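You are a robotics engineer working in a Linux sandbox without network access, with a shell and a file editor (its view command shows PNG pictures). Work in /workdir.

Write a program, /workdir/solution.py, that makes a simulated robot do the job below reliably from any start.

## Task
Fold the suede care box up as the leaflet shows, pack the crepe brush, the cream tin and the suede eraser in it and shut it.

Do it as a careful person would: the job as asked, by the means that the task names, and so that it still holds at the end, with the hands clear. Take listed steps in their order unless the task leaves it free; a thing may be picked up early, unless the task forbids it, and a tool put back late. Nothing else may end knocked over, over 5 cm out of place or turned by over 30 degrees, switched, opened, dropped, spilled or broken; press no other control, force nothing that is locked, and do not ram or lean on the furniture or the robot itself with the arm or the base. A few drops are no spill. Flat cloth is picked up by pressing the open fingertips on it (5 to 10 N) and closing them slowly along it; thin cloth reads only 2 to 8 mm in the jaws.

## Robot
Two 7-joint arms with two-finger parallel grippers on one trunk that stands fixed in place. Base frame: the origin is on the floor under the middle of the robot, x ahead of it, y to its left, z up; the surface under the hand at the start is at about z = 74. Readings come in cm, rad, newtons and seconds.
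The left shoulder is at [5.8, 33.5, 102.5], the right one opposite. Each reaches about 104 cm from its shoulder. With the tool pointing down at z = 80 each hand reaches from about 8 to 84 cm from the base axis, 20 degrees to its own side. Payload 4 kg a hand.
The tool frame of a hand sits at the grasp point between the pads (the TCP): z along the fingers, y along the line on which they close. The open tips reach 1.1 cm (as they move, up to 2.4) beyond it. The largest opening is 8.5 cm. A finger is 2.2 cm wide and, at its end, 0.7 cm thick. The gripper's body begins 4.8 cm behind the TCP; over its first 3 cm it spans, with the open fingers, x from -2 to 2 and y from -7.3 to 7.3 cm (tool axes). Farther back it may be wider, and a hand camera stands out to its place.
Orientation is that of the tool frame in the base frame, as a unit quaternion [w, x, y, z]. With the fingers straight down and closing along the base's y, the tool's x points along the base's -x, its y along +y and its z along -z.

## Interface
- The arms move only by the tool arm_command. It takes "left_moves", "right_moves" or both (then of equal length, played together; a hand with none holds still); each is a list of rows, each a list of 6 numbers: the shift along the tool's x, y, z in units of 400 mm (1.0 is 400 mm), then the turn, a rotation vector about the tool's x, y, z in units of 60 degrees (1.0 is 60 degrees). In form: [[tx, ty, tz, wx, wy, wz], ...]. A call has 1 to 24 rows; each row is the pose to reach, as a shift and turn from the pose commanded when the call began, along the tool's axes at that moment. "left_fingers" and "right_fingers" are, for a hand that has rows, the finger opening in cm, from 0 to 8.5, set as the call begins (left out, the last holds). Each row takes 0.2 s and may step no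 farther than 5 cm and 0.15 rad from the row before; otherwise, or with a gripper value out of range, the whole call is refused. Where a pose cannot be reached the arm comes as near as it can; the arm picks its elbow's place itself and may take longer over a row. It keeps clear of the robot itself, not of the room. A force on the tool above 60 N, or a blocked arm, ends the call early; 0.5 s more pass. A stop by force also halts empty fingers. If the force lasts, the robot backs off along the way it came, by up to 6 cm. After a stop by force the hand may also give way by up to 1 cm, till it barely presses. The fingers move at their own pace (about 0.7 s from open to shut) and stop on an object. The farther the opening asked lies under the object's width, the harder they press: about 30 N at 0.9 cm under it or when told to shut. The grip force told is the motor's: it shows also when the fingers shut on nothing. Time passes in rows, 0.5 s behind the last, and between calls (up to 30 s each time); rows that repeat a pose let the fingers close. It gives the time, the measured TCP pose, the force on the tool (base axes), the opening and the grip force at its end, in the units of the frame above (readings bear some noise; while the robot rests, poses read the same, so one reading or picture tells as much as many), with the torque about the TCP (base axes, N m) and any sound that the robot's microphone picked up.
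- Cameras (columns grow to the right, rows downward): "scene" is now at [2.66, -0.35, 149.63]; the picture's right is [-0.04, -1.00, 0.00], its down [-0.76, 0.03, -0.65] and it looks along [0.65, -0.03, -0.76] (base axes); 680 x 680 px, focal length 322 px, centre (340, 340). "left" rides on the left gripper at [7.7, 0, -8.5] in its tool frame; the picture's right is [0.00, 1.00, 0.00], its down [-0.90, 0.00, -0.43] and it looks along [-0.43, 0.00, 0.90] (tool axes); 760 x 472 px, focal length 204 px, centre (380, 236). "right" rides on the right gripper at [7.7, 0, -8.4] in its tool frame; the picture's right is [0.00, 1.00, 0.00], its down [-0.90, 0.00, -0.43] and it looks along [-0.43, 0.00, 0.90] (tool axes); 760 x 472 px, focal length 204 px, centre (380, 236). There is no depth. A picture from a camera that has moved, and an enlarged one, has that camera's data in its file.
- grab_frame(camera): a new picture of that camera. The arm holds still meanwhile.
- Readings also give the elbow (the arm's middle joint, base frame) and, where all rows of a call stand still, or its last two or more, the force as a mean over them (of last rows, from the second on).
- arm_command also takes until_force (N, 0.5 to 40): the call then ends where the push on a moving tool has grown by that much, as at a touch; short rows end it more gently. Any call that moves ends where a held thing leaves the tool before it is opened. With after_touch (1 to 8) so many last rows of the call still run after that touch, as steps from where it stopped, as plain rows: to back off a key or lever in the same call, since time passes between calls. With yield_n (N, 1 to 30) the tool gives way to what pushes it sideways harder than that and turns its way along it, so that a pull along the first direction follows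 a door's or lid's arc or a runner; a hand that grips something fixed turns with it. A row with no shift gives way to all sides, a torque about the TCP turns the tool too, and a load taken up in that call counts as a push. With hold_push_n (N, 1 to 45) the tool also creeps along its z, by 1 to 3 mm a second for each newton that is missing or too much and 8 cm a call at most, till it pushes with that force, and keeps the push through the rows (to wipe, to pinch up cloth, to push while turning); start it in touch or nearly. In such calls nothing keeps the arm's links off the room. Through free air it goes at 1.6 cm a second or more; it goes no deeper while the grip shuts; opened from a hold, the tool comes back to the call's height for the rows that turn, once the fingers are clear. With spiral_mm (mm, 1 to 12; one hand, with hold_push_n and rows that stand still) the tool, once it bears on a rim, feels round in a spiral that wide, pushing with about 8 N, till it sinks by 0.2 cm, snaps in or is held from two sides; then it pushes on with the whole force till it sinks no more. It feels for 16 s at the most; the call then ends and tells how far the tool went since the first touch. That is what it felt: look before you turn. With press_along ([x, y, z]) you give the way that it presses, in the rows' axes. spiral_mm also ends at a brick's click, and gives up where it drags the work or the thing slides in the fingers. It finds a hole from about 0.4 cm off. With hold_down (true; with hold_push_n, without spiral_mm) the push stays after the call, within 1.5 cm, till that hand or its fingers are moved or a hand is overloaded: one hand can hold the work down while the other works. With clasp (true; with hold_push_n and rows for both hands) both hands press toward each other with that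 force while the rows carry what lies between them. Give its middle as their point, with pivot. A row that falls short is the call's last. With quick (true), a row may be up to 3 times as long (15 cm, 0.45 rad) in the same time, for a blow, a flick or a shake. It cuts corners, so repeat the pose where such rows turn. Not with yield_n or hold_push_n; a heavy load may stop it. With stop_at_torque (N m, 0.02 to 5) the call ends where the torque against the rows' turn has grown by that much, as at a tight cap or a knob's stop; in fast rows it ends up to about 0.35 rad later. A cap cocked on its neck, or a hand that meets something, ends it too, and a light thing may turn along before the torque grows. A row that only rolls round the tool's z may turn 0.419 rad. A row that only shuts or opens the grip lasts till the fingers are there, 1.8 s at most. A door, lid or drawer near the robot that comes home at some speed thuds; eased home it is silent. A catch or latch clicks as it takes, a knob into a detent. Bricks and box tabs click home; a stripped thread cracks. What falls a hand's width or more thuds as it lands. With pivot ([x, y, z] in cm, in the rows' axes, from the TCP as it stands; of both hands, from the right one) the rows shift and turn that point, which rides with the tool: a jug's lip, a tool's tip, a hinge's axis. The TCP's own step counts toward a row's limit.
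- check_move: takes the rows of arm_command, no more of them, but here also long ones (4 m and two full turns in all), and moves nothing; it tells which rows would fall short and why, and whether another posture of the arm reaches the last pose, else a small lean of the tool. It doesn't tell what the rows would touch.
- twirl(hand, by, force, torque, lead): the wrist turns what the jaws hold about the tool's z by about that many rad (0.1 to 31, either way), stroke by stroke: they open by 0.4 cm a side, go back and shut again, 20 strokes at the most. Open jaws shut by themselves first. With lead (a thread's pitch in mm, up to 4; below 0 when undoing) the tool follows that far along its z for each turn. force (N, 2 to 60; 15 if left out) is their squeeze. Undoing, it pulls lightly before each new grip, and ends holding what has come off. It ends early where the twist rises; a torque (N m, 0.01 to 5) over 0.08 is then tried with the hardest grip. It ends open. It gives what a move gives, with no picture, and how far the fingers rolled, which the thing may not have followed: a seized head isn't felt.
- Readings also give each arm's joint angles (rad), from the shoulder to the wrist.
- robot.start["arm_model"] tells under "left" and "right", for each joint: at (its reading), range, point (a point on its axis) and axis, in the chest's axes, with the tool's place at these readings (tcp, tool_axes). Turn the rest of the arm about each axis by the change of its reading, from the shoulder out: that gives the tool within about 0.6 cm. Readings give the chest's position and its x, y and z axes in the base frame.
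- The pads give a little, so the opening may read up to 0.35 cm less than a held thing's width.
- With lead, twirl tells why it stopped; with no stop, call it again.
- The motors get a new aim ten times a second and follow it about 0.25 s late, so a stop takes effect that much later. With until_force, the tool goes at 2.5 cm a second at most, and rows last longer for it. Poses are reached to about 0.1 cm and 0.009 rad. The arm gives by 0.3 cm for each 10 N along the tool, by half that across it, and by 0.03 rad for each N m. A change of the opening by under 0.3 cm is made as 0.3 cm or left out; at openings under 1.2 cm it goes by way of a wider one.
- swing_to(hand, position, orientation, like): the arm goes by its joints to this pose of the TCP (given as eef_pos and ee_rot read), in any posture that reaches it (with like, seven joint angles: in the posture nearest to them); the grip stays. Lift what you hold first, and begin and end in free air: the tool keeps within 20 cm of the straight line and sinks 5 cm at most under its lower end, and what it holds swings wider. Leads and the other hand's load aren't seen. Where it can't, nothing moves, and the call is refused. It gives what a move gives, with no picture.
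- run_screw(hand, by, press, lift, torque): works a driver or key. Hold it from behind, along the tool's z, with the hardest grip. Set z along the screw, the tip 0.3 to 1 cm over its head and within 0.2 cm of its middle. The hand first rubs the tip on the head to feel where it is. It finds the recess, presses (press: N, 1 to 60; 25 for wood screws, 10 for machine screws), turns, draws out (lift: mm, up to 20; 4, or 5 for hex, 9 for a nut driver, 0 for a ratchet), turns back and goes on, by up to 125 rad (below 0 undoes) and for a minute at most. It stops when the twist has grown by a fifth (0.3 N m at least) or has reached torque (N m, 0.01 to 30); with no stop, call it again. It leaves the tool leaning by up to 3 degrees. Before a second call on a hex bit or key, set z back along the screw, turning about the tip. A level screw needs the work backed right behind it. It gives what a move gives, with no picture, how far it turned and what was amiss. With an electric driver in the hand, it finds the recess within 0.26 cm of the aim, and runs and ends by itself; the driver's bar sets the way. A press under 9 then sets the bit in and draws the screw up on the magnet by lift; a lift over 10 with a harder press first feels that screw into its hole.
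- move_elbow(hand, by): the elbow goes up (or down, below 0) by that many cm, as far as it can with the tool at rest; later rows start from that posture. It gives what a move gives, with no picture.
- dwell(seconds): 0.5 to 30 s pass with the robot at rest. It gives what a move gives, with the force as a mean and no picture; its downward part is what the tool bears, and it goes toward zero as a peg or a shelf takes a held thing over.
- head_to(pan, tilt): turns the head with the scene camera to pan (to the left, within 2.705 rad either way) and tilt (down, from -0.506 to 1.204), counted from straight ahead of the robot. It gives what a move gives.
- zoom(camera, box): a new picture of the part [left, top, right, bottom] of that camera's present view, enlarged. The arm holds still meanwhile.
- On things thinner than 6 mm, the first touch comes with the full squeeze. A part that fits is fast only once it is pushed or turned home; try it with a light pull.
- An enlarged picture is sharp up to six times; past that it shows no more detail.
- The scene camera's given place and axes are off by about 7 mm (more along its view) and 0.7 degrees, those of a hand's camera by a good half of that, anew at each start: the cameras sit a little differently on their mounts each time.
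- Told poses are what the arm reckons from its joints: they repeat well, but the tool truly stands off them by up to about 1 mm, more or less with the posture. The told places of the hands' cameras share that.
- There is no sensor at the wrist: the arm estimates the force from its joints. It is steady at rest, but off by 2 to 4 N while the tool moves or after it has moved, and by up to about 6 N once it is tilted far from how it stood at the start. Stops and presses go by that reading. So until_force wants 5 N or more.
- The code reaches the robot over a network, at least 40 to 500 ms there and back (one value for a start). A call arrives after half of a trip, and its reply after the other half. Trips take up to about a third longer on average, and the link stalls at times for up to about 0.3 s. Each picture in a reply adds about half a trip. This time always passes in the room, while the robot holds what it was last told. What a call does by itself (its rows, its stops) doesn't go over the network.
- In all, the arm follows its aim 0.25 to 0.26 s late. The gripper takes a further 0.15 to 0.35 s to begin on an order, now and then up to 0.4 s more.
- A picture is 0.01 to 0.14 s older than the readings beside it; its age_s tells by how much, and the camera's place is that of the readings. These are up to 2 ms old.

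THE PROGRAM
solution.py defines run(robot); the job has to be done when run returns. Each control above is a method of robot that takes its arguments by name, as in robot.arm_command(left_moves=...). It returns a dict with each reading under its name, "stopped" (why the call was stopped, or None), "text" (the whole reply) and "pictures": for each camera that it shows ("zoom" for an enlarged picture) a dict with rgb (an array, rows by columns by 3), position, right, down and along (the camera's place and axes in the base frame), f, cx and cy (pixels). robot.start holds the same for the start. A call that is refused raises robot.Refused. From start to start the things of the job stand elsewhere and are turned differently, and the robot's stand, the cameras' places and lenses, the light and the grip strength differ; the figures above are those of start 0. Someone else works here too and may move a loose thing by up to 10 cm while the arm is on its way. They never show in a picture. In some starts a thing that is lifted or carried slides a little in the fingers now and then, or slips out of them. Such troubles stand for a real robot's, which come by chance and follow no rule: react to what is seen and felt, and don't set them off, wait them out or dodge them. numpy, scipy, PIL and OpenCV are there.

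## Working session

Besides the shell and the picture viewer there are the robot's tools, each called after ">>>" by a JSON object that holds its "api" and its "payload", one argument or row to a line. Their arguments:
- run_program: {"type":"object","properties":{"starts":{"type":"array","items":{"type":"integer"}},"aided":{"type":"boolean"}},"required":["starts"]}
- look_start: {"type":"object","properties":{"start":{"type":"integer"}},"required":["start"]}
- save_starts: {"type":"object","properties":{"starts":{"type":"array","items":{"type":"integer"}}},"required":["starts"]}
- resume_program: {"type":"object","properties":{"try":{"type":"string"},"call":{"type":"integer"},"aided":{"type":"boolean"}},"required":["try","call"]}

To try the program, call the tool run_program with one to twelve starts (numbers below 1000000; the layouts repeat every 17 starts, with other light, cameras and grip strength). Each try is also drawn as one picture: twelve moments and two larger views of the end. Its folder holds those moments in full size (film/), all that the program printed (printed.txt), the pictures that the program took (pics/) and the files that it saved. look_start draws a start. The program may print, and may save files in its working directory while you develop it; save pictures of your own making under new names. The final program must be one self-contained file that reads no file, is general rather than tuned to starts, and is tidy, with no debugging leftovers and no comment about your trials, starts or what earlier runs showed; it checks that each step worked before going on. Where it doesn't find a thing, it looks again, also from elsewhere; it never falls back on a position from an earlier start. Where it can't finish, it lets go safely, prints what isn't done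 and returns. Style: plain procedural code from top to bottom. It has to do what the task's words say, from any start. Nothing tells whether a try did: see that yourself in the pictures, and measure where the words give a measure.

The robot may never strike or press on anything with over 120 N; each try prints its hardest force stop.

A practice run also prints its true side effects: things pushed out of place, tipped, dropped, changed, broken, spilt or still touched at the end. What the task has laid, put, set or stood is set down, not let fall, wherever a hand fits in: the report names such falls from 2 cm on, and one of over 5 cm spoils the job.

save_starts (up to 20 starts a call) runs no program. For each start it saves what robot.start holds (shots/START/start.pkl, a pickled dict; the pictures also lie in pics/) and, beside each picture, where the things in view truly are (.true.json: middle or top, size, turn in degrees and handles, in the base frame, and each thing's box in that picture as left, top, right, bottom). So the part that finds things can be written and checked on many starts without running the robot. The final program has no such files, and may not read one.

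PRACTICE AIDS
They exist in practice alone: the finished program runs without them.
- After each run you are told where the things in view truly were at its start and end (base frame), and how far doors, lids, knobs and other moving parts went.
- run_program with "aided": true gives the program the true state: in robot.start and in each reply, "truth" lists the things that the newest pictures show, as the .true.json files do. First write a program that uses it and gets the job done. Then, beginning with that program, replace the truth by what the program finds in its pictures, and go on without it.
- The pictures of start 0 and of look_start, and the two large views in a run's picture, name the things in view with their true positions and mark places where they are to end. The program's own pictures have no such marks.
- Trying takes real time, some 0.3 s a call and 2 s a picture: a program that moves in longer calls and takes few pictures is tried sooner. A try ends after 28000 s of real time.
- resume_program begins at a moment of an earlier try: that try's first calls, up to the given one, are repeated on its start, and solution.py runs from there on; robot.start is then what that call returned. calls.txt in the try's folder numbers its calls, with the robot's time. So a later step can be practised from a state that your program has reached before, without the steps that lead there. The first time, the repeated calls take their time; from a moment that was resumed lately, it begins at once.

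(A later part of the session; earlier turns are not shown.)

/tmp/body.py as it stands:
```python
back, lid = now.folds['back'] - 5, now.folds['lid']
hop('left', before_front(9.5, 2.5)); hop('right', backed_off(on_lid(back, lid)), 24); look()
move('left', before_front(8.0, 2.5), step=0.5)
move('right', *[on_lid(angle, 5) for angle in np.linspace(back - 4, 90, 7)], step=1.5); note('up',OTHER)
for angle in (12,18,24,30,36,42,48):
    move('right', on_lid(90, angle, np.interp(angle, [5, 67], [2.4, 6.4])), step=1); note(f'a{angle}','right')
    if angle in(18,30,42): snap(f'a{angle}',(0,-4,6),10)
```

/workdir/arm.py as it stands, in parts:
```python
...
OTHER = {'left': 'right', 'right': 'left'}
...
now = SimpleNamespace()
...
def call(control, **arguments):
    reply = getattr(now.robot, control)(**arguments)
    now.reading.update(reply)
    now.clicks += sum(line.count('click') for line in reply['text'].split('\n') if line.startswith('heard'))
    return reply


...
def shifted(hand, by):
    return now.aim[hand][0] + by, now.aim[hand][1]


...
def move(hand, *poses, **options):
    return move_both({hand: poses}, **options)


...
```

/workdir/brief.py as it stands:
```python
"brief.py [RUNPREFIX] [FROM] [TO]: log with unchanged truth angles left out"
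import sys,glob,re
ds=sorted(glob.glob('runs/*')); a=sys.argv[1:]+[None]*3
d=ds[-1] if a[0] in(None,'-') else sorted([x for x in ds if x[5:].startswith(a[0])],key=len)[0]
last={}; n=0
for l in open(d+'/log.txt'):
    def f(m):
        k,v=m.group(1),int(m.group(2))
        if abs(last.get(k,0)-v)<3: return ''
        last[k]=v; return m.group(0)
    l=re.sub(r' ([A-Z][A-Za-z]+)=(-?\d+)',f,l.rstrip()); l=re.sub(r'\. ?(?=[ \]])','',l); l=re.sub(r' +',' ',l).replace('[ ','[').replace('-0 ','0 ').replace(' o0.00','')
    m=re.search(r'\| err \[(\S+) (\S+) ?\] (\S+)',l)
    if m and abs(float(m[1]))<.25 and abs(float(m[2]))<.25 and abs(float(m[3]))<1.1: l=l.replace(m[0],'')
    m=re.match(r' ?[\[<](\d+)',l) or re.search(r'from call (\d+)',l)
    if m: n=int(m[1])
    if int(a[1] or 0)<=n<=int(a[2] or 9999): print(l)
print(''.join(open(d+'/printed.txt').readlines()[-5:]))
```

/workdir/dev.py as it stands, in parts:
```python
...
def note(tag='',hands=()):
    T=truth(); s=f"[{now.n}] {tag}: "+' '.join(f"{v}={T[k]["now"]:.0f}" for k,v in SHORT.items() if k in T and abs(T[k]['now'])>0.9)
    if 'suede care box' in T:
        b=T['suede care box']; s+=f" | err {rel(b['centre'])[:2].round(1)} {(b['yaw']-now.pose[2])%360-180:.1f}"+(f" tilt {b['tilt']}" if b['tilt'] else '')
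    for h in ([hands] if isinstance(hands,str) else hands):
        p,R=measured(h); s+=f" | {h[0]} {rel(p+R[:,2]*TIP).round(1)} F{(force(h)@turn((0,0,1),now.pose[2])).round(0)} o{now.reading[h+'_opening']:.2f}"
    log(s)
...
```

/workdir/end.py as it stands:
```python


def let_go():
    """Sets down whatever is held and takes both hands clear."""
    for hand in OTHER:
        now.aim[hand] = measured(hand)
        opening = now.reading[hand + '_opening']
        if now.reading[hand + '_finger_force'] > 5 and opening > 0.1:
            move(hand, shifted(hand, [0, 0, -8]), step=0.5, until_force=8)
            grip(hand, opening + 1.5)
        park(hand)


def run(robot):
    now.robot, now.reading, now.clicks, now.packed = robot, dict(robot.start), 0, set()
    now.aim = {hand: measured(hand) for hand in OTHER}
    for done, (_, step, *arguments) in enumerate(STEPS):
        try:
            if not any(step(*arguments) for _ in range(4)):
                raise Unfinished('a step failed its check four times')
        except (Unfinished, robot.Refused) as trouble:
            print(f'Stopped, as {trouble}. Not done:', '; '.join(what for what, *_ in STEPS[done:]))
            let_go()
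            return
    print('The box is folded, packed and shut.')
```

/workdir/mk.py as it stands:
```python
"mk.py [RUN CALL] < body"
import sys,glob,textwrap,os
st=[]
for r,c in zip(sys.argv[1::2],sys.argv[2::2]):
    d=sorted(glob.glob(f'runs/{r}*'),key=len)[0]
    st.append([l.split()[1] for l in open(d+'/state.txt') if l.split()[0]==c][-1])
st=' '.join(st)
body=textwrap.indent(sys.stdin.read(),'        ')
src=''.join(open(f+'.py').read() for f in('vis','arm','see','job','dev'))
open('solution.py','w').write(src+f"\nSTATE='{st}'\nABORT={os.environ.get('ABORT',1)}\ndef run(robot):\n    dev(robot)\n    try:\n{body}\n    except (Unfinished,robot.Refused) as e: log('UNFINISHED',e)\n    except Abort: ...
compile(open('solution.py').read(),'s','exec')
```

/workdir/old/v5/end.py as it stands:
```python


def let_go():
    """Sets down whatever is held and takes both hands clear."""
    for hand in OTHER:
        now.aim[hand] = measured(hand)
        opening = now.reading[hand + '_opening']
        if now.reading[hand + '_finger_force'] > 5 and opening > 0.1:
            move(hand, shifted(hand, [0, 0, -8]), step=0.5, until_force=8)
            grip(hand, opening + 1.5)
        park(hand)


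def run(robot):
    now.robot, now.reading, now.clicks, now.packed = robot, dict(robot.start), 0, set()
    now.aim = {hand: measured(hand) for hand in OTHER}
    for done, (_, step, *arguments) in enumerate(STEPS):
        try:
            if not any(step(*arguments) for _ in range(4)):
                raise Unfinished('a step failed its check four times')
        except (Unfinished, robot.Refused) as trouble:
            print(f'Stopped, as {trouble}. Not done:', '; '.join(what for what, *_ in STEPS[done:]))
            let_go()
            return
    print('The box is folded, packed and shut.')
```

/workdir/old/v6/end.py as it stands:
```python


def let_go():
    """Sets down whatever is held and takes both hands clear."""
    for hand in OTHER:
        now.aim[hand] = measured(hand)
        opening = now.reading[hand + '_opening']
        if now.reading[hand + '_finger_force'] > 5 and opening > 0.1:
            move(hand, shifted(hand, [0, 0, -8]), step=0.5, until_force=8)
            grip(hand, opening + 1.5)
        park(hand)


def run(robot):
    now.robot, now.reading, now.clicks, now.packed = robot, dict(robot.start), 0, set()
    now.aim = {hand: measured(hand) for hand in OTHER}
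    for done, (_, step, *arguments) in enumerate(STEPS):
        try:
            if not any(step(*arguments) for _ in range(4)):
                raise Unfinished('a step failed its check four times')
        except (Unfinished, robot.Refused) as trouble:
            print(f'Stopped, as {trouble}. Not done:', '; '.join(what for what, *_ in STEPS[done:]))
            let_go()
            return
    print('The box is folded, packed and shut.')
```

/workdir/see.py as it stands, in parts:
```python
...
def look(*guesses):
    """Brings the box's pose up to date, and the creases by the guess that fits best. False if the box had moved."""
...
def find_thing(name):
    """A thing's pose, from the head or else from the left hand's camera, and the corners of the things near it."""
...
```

```bash
cd /workdir && f=$(ls -d runs/063*)/log.txt; sed -n '/## 12/,/## 14/p;/## 19/,$p' $f | sed -E 's/ (FEL|FER|BEL|BER|FW|WT|IW)=[0-9]+//g' | cut -c1-200; grep brush $f | tail -1
```

```text
## 12 fold the left wing up (from call 311)
[315] look 1.00 d[0.  0.  0.1] : SL=91 SR=90 | err [0. 0.] -0.2
[321] look 1.00 d[ 0.1 -0.   0.3] : SL=91 SR=90 Flap=69 | err [ 0.1 -0.1] -0.3
[327] look 0.91 d[ 0.  -0.   0.1] : SL=91 SR=90 Flap=69 | err [0.1 0. ] -0.4
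[331] folded: SL=91 SR=90 Flap=69 WL=156 | err [0.1 0. ] -0.4 | l [ -6.9 -21.    1.1] F[-2.  0.  4.] o0.00 | r [  1.1 -18.6   0.7] F[ 0. -2. 19.] o0.00
[338] look 1.00 d[-0.  -0.  -0.1] lw=90: SL=91 SR=90 Flap=69 WL=94 | err [ 0.  -0.1] -0.3
      left wing 95 (0.39/0.027)
## 13 fold the right wing up (from call 338)
[343] look 0.98 d[ 0.1 -0.  -0. ] : SL=91 SR=90 Flap=69 WL=94 | err [-0. -0.] -0.3
[347] folded: SL=91 SR=90 Flap=69 WL=94 WR=155 | err [-0.3  0.2] 0.7 | l [ -1.1 -18.4   0.8] F[-2.  0. 19.] o0.00 | r [  6.9 -21.    1. ] F[ 3. -2.  3.] o0.00
[354] look 1.00 d[0.2 0.3 0.9] rw=95: SL=91 SR=90 Flap=69 WL=94 WR=94 | err [ 0. -0.] -0.2
      right wing 95 (0.38/0.027)
## 14 fold the back wall up (from call 354)
## 19 shut the lid (from call 476)
[482] look 1.00 d[-0.  0.  0.] : SL=91 SR=90 Flap=69 WL=94 WR=94 | err [ 0.1 -0. ] -0.3
[486] pushed: BW=90 Lid=66 Flap=110 WL=94 WR=94 | err [0. 0.] -0.3 | l [0.1 6.8 7.9] F[0. 5. 2.] o0.00 | r [-0.  -1.6  8.6] F[-0. -1.  1.] o0.00
[487] tucked: BW=90 Lid=78 Flap=103 WL=94 WR=94 | err [0.1 0.1] -0.3 | l [0.1 7.6 6. ] F[-2.  4.  2.] o0.00 | r [ 0. -1.  7.] F[-1. -3.  3.] o0.00
[489] down: SL=91 BW=90 Lid=92 Flap=88 WL=94 WR=94 | err [0.1 0.1] -0.3 | l [0.1 8.9 2. ] F[0. 2. 1.] o0.00 | r [-0.  -0.4  5.1] F[-0.  0.  2.] o0.00
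[492] pressed: SL=91 BW=89 Lid=94 Flap=86 WL=94 WR=94 | err [0.1 0.1] -0.3 | l [0.2 5.4 5.2] F[-2.  2. 10.] o0.00 | r [-0.  -0.4  5.1] F[-1.  0.  0.] o0.00
[499] look 1.00 d[ 0.1  0.1 -0.1] back=88 lid=93:  | err [ 0.1 -0.1] -0.2
ALL DONE
[472]   crepe brush 1.39 [ 60.1 -14.6 159. ] rel[-0.  -3.9] err [ 0.7 -0.2] 4 z75.6 tilt0
```

```bash
cd /workdir && H=$(grep -m1 held runs/063_start46/log.txt | grep -oE '^\[[0-9]+' | tr -d '['); echo $H; (sed -n '/^def let_go/,/^$/p' end.py; cat <<'E'
if now.n>490:
    for _ in range(4): call('dwell',seconds=30)
    look({'back':88,'lid':93})
else:
    move('left',shifted('left',[0,0,5])); note('up','left'); let_go(); note('end',OTHER); find_thing('crepe brush')
E
) > /tmp/body.py; ABORT=0 python3 mk.py 063_start46 499 063_start46 $H < /tmp/body.py
```

```text
420
```

>>> {"api": "resume_program", "payload": {
  "try": "063_start46",
  "call": 499
}}

```text
start 46: the program ran to its end; ended at 1434 s after 5 calls; force stops 0; side effects: none; picture: runs/064_start46/film.png
truly, at the start (base frame, cm): suede care box middle [64.5, 4.1, 74.1], turned 179.0 degrees; crepe brush middle [79.9, 33.8, 75.3], turned 84.0 degrees; suede care box inside top [64.5, 3.9, 74.3], turned 179.0 degrees; cream tin middle [71.2, 30.6, 75.1], turned 43.0 degrees; suede eraser middle [62.8, 28.5, 74.9], turned -54.0 degrees; suede care box inner wall middle [64.9, 20.1, 74.1], turned to -0.0 degrees (shut 90.0, open 0.0); suede care box right front ear middle [53.5, 14.6, 74.1], turned to -0.0 degrees (shut 90.0, open 0.0); suede care box right back ear middle [53.1, -5.8, 74.1], turned to 0.0 degrees (shut 90.0, open 0.0); suede care box wall top middle [64.8, 17.2, 74.1], turned to -0.0 degrees (shut 90.0, open 0.0);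 suede care box right side middle [53.3, 4.4, 74.1], turned to -0.0 degrees (shut 90.0, open 0.0); suede care box right lid wing middle [53.9, -15.9, 74.1], turned to 0.0 degrees (shut 90.0, open 0.0); suede care box front wall middle [64.7, 14.3, 74.1], turned to -0.0 degrees (shut 90.0, open 0.0); suede care box back wall middle [64.3, -6.1, 74.1], turned to -0.0 degrees (shut 90.0, open 0.0); suede care box lid middle [64.0, -15.8, 74.1], turned to 0.0 degrees (shut 90.0, open 0.0); suede care box left front ear middle [75.9, 14.1, 74.1], turned to -0.0 degrees (shut 90.0, open 0.0)
truly, at the end (base frame, cm): suede care box middle [61.9, -10.9, 74.1], turned 155.0 degrees; suede care box inside top [61.8, -11.1, 74.3], turned 155.0 degrees; pincushion middle [64.0, -71.0, 75.5], turned -90.0 degrees
truly, parts that move: suede care box inner wall turns from 90 (shut) to 0 (open) degrees: -0 at the start, -0 to 87.2 on the way, 87.2 at the end; suede care box right front ear turns from 90 (shut) to 0 (open) degrees: -0 at the start, -0 to -0 on the way, -0 at the end; suede care box right back ear turns from 90 (shut) to 0 (open) degrees: 0 at the start, 0 to 93.3 on the way, 91.1 at the end; suede care box wall top turns from 90 (shut) to 0 (open) degrees: -0 at the start, -0 to 92 on the way, 92 at the end; suede care box right side turns from 90 (shut) to 0 (open) degrees: -0 at the start, -0 to 91.1 on the way, 91.1 at the end; suede care box right lid wing turns from 90 (shut) to 0 (open) degrees: 0 at the start, 0 to 157 on the way, 94.1 at the end; suede care box front wall turns from 90 (shut) to 0 (open) degrees: -0 at the start, -0 to 89.5 on the way, 89.5 at the end; suede care box back wall turns from 90 (shut) to 0 (open) degrees: -0 at the start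, -0 to 90.6 on the way, 87.7 at the end
```

```bash
cd /workdir && python3 brief.py
```

```text
[504] look 1.00 d[0 0 0.1] back=88 lid=93: 
```

>>> {"api": "resume_program", "payload": {
  "try": "063_start46",
  "call": 420
}}

```text
start 46: the program ran to its end; ended at 1141 s after 7 calls; force stops 0; side effects: none; picture: runs/065_start46/film.png
truly, at the start (base frame, cm): suede care box middle [64.5, 4.1, 74.1], turned 179.0 degrees; crepe brush middle [79.9, 33.8, 75.3], turned 84.0 degrees; suede care box inside top [64.5, 3.9, 74.3], turned 179.0 degrees; cream tin middle [71.2, 30.6, 75.1], turned 43.0 degrees; suede eraser middle [62.8, 28.5, 74.9], turned -54.0 degrees; suede care box inner wall middle [64.9, 20.1, 74.1], turned to -0.0 degrees (shut 90.0, open 0.0); suede care box right front ear middle [53.5, 14.6, 74.1], turned to -0.0 degrees (shut 90.0, open 0.0); suede care box right back ear middle [53.1, -5.8, 74.1], turned to 0.0 degrees (shut 90.0, open 0.0); suede care box wall top middle [64.8, 17.2, 74.1], turned to -0.0 degrees (shut 90.0, open 0.0); suede care box right side middle [53.3, 4.4, 74.1], turned to -0.0 degrees (shut 90.0, open 0.0); suede care box right lid wing middle [53.9, -15.9, 74.1], turned to 0.0 degrees (shut 90.0, open 0.0); suede care box front wall middle [64.7, 14.3, 74.1], turned to -0.0 degrees (shut 90.0, open 0.0); suede care box back wall middle [64.3, -6.1, 74.1], turned to -0.0 degrees (shut 90.0, open 0.0); suede care box lid middle [64.0, -15.8, 74.1], turned to 0.0 degrees (shut 90.0, open 0.0); suede care box left front ear middle [75.9, 14.1, 74.1], turned to -0.0 degrees (shut 90.0, open 0.0)
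truly, at the end (base frame, cm): suede care box middle [61.8, -11.1, 74.1], turned 155.0 degrees; crepe brush middle [65.9, 9.6, 75.3], turned 75.0 degrees; suede care box inside top [61.7, -11.3, 74.3], turned 155.0 degrees; cream tin middle [70.3, 30.7, 75.1], turned 39.0 degrees; suede eraser middle [62.8, 28.5, 74.9], turned -54.0 degrees; suede care box lid flap middle [53.1, -30.0, 89.6], turned to 68.6 degrees (shut 90.0, open 0.0); suede care box right lid wing middle [48.0, -21.7, 84.3], turned to 94.1 degrees (shut 90.0, open 0.0); suede care box lid middle [54.9, -26.1, 82.7], turned to 0.4 degrees (shut 90.0, open 0.0); suede care box left lid wing middle [62.7, -28.4, 84.3], turned to 93.8 degrees (shut 90.0, open 0.0); pincushion middle [64.0, -71.0, 75.5], turned -90.0 degrees
truly, parts that move: suede care box inner wall turns from 90 (shut) to 0 (open) degrees: -0 at the start, -0 to 87.2 on the way, 87.2 at the end; suede care box right front ear turns from 90 (shut) to 0 (open) degrees: -0 at the start, -0 to -0 on the way, -0 at the end; suede care box right back ear turns from 90 (shut) to 0 (open) degrees: 0 at the start, 0 to 93.3 on the way, 93.3 at the end; suede care box wall top turns from 90 (shut) to 0 (open) degrees: -0 at the start, -0 to 92 on the way, 92 at the end; suede care box right side turns from 90 (shut) to 0 (open) degrees: -0 at the start, -0 to 91.1 on the way, 91.1 at the end; suede care box right lid wing turns from 90 (shut) to 0 (open) degrees: 0 at the start, 0 to 157 on the way, 94.1 at the end; suede care box front wall turns from 90 (shut) to 0 (open) degrees: -0 at the start, -0 to 89.5 on the way, 89.5 at the end; suede care box back wall turns from 90 (shut) to 0 (open) degrees: -0 at the start, -0 to 90.6 on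 the way, 43.7 at the end
```

```bash
cd /workdir && python3 brief.py | cut -c1-140; mkdir -p old/v7 && cp vis.py arm.py see.py job.py dev.py end.py old/v7/; python3 final.py; awk 'length>120{print FILENAME":"FNR": "length}' solution.py; grep -n '#' solution.py | cut -c1-130
```

```text
[421] up: SL=91 SR=90 FEL=90 FER=90 BEL=93 BER=93 FW=90 WT=92 IW=87 BW=44 Flap=69  | l [-4.8 19.7 5.8] F[-1 1 -0] o3.41
 <422> stopped in row 13 (left hand): the force on the tool changed by as much as was asked; the commanded pose now lies on the row's line, 
[425] end:  | l [-51.5 45.7 23.5] F[1 3 1] o4.91 | r [-8 -48.8 23.6] F[0 1 -1]
[426] look 1.00 d[0 0 0] : 
[427] crepe brush 1.63 [65.7 9.3 72] rel[-4.9 20.1] err [-0.2 -0.3] -3 z75.3 tilt0
[427] cream tin 1.79 [70.1 30.5 144] rel[-9.8 41.2] err [-0.2 -0.2] -75 z75.1 tilt0
[427] suede eraser 1.66 [62.7 28.2 126] rel[-15.6 36] err [-0.1 -0.3] 0 z74.9 tilt0

1064 lines; longest 120 []
15:HALF = 0.14          # half the card's thickness
17:# Length, width and height.
26:# Each panel: the panel it hangs on, a point of that crease, the way it points
27:# from there and its outline, all as the blank lies flat.
48:# Between which corners of its outline a kind of panel shows the card's flutes.
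239:# ---------------------------------------------------------------- moving the hands
241:TIP = 2.4            # from the TCP to the ends of the shut fingers
420:# ---------------------------------------------------------------- looking
564:# ---------------------------------------------------------------- folding
566:TURNING_ROOM = 49.5  # with its floor's middle this far out, the blank turns clear of the robot's stand
567:KEPT = 0.57          # the share of a fold that stays when the card springs back
568:SPLAYED = -18        # how the ears stand once their side has been folded
832:# ---------------------------------------------------------------- packing
834:# Where each thing goes, across and along the box, and how the hand is turned there.
975:# ---------------------------------------------------------------- shutting
```

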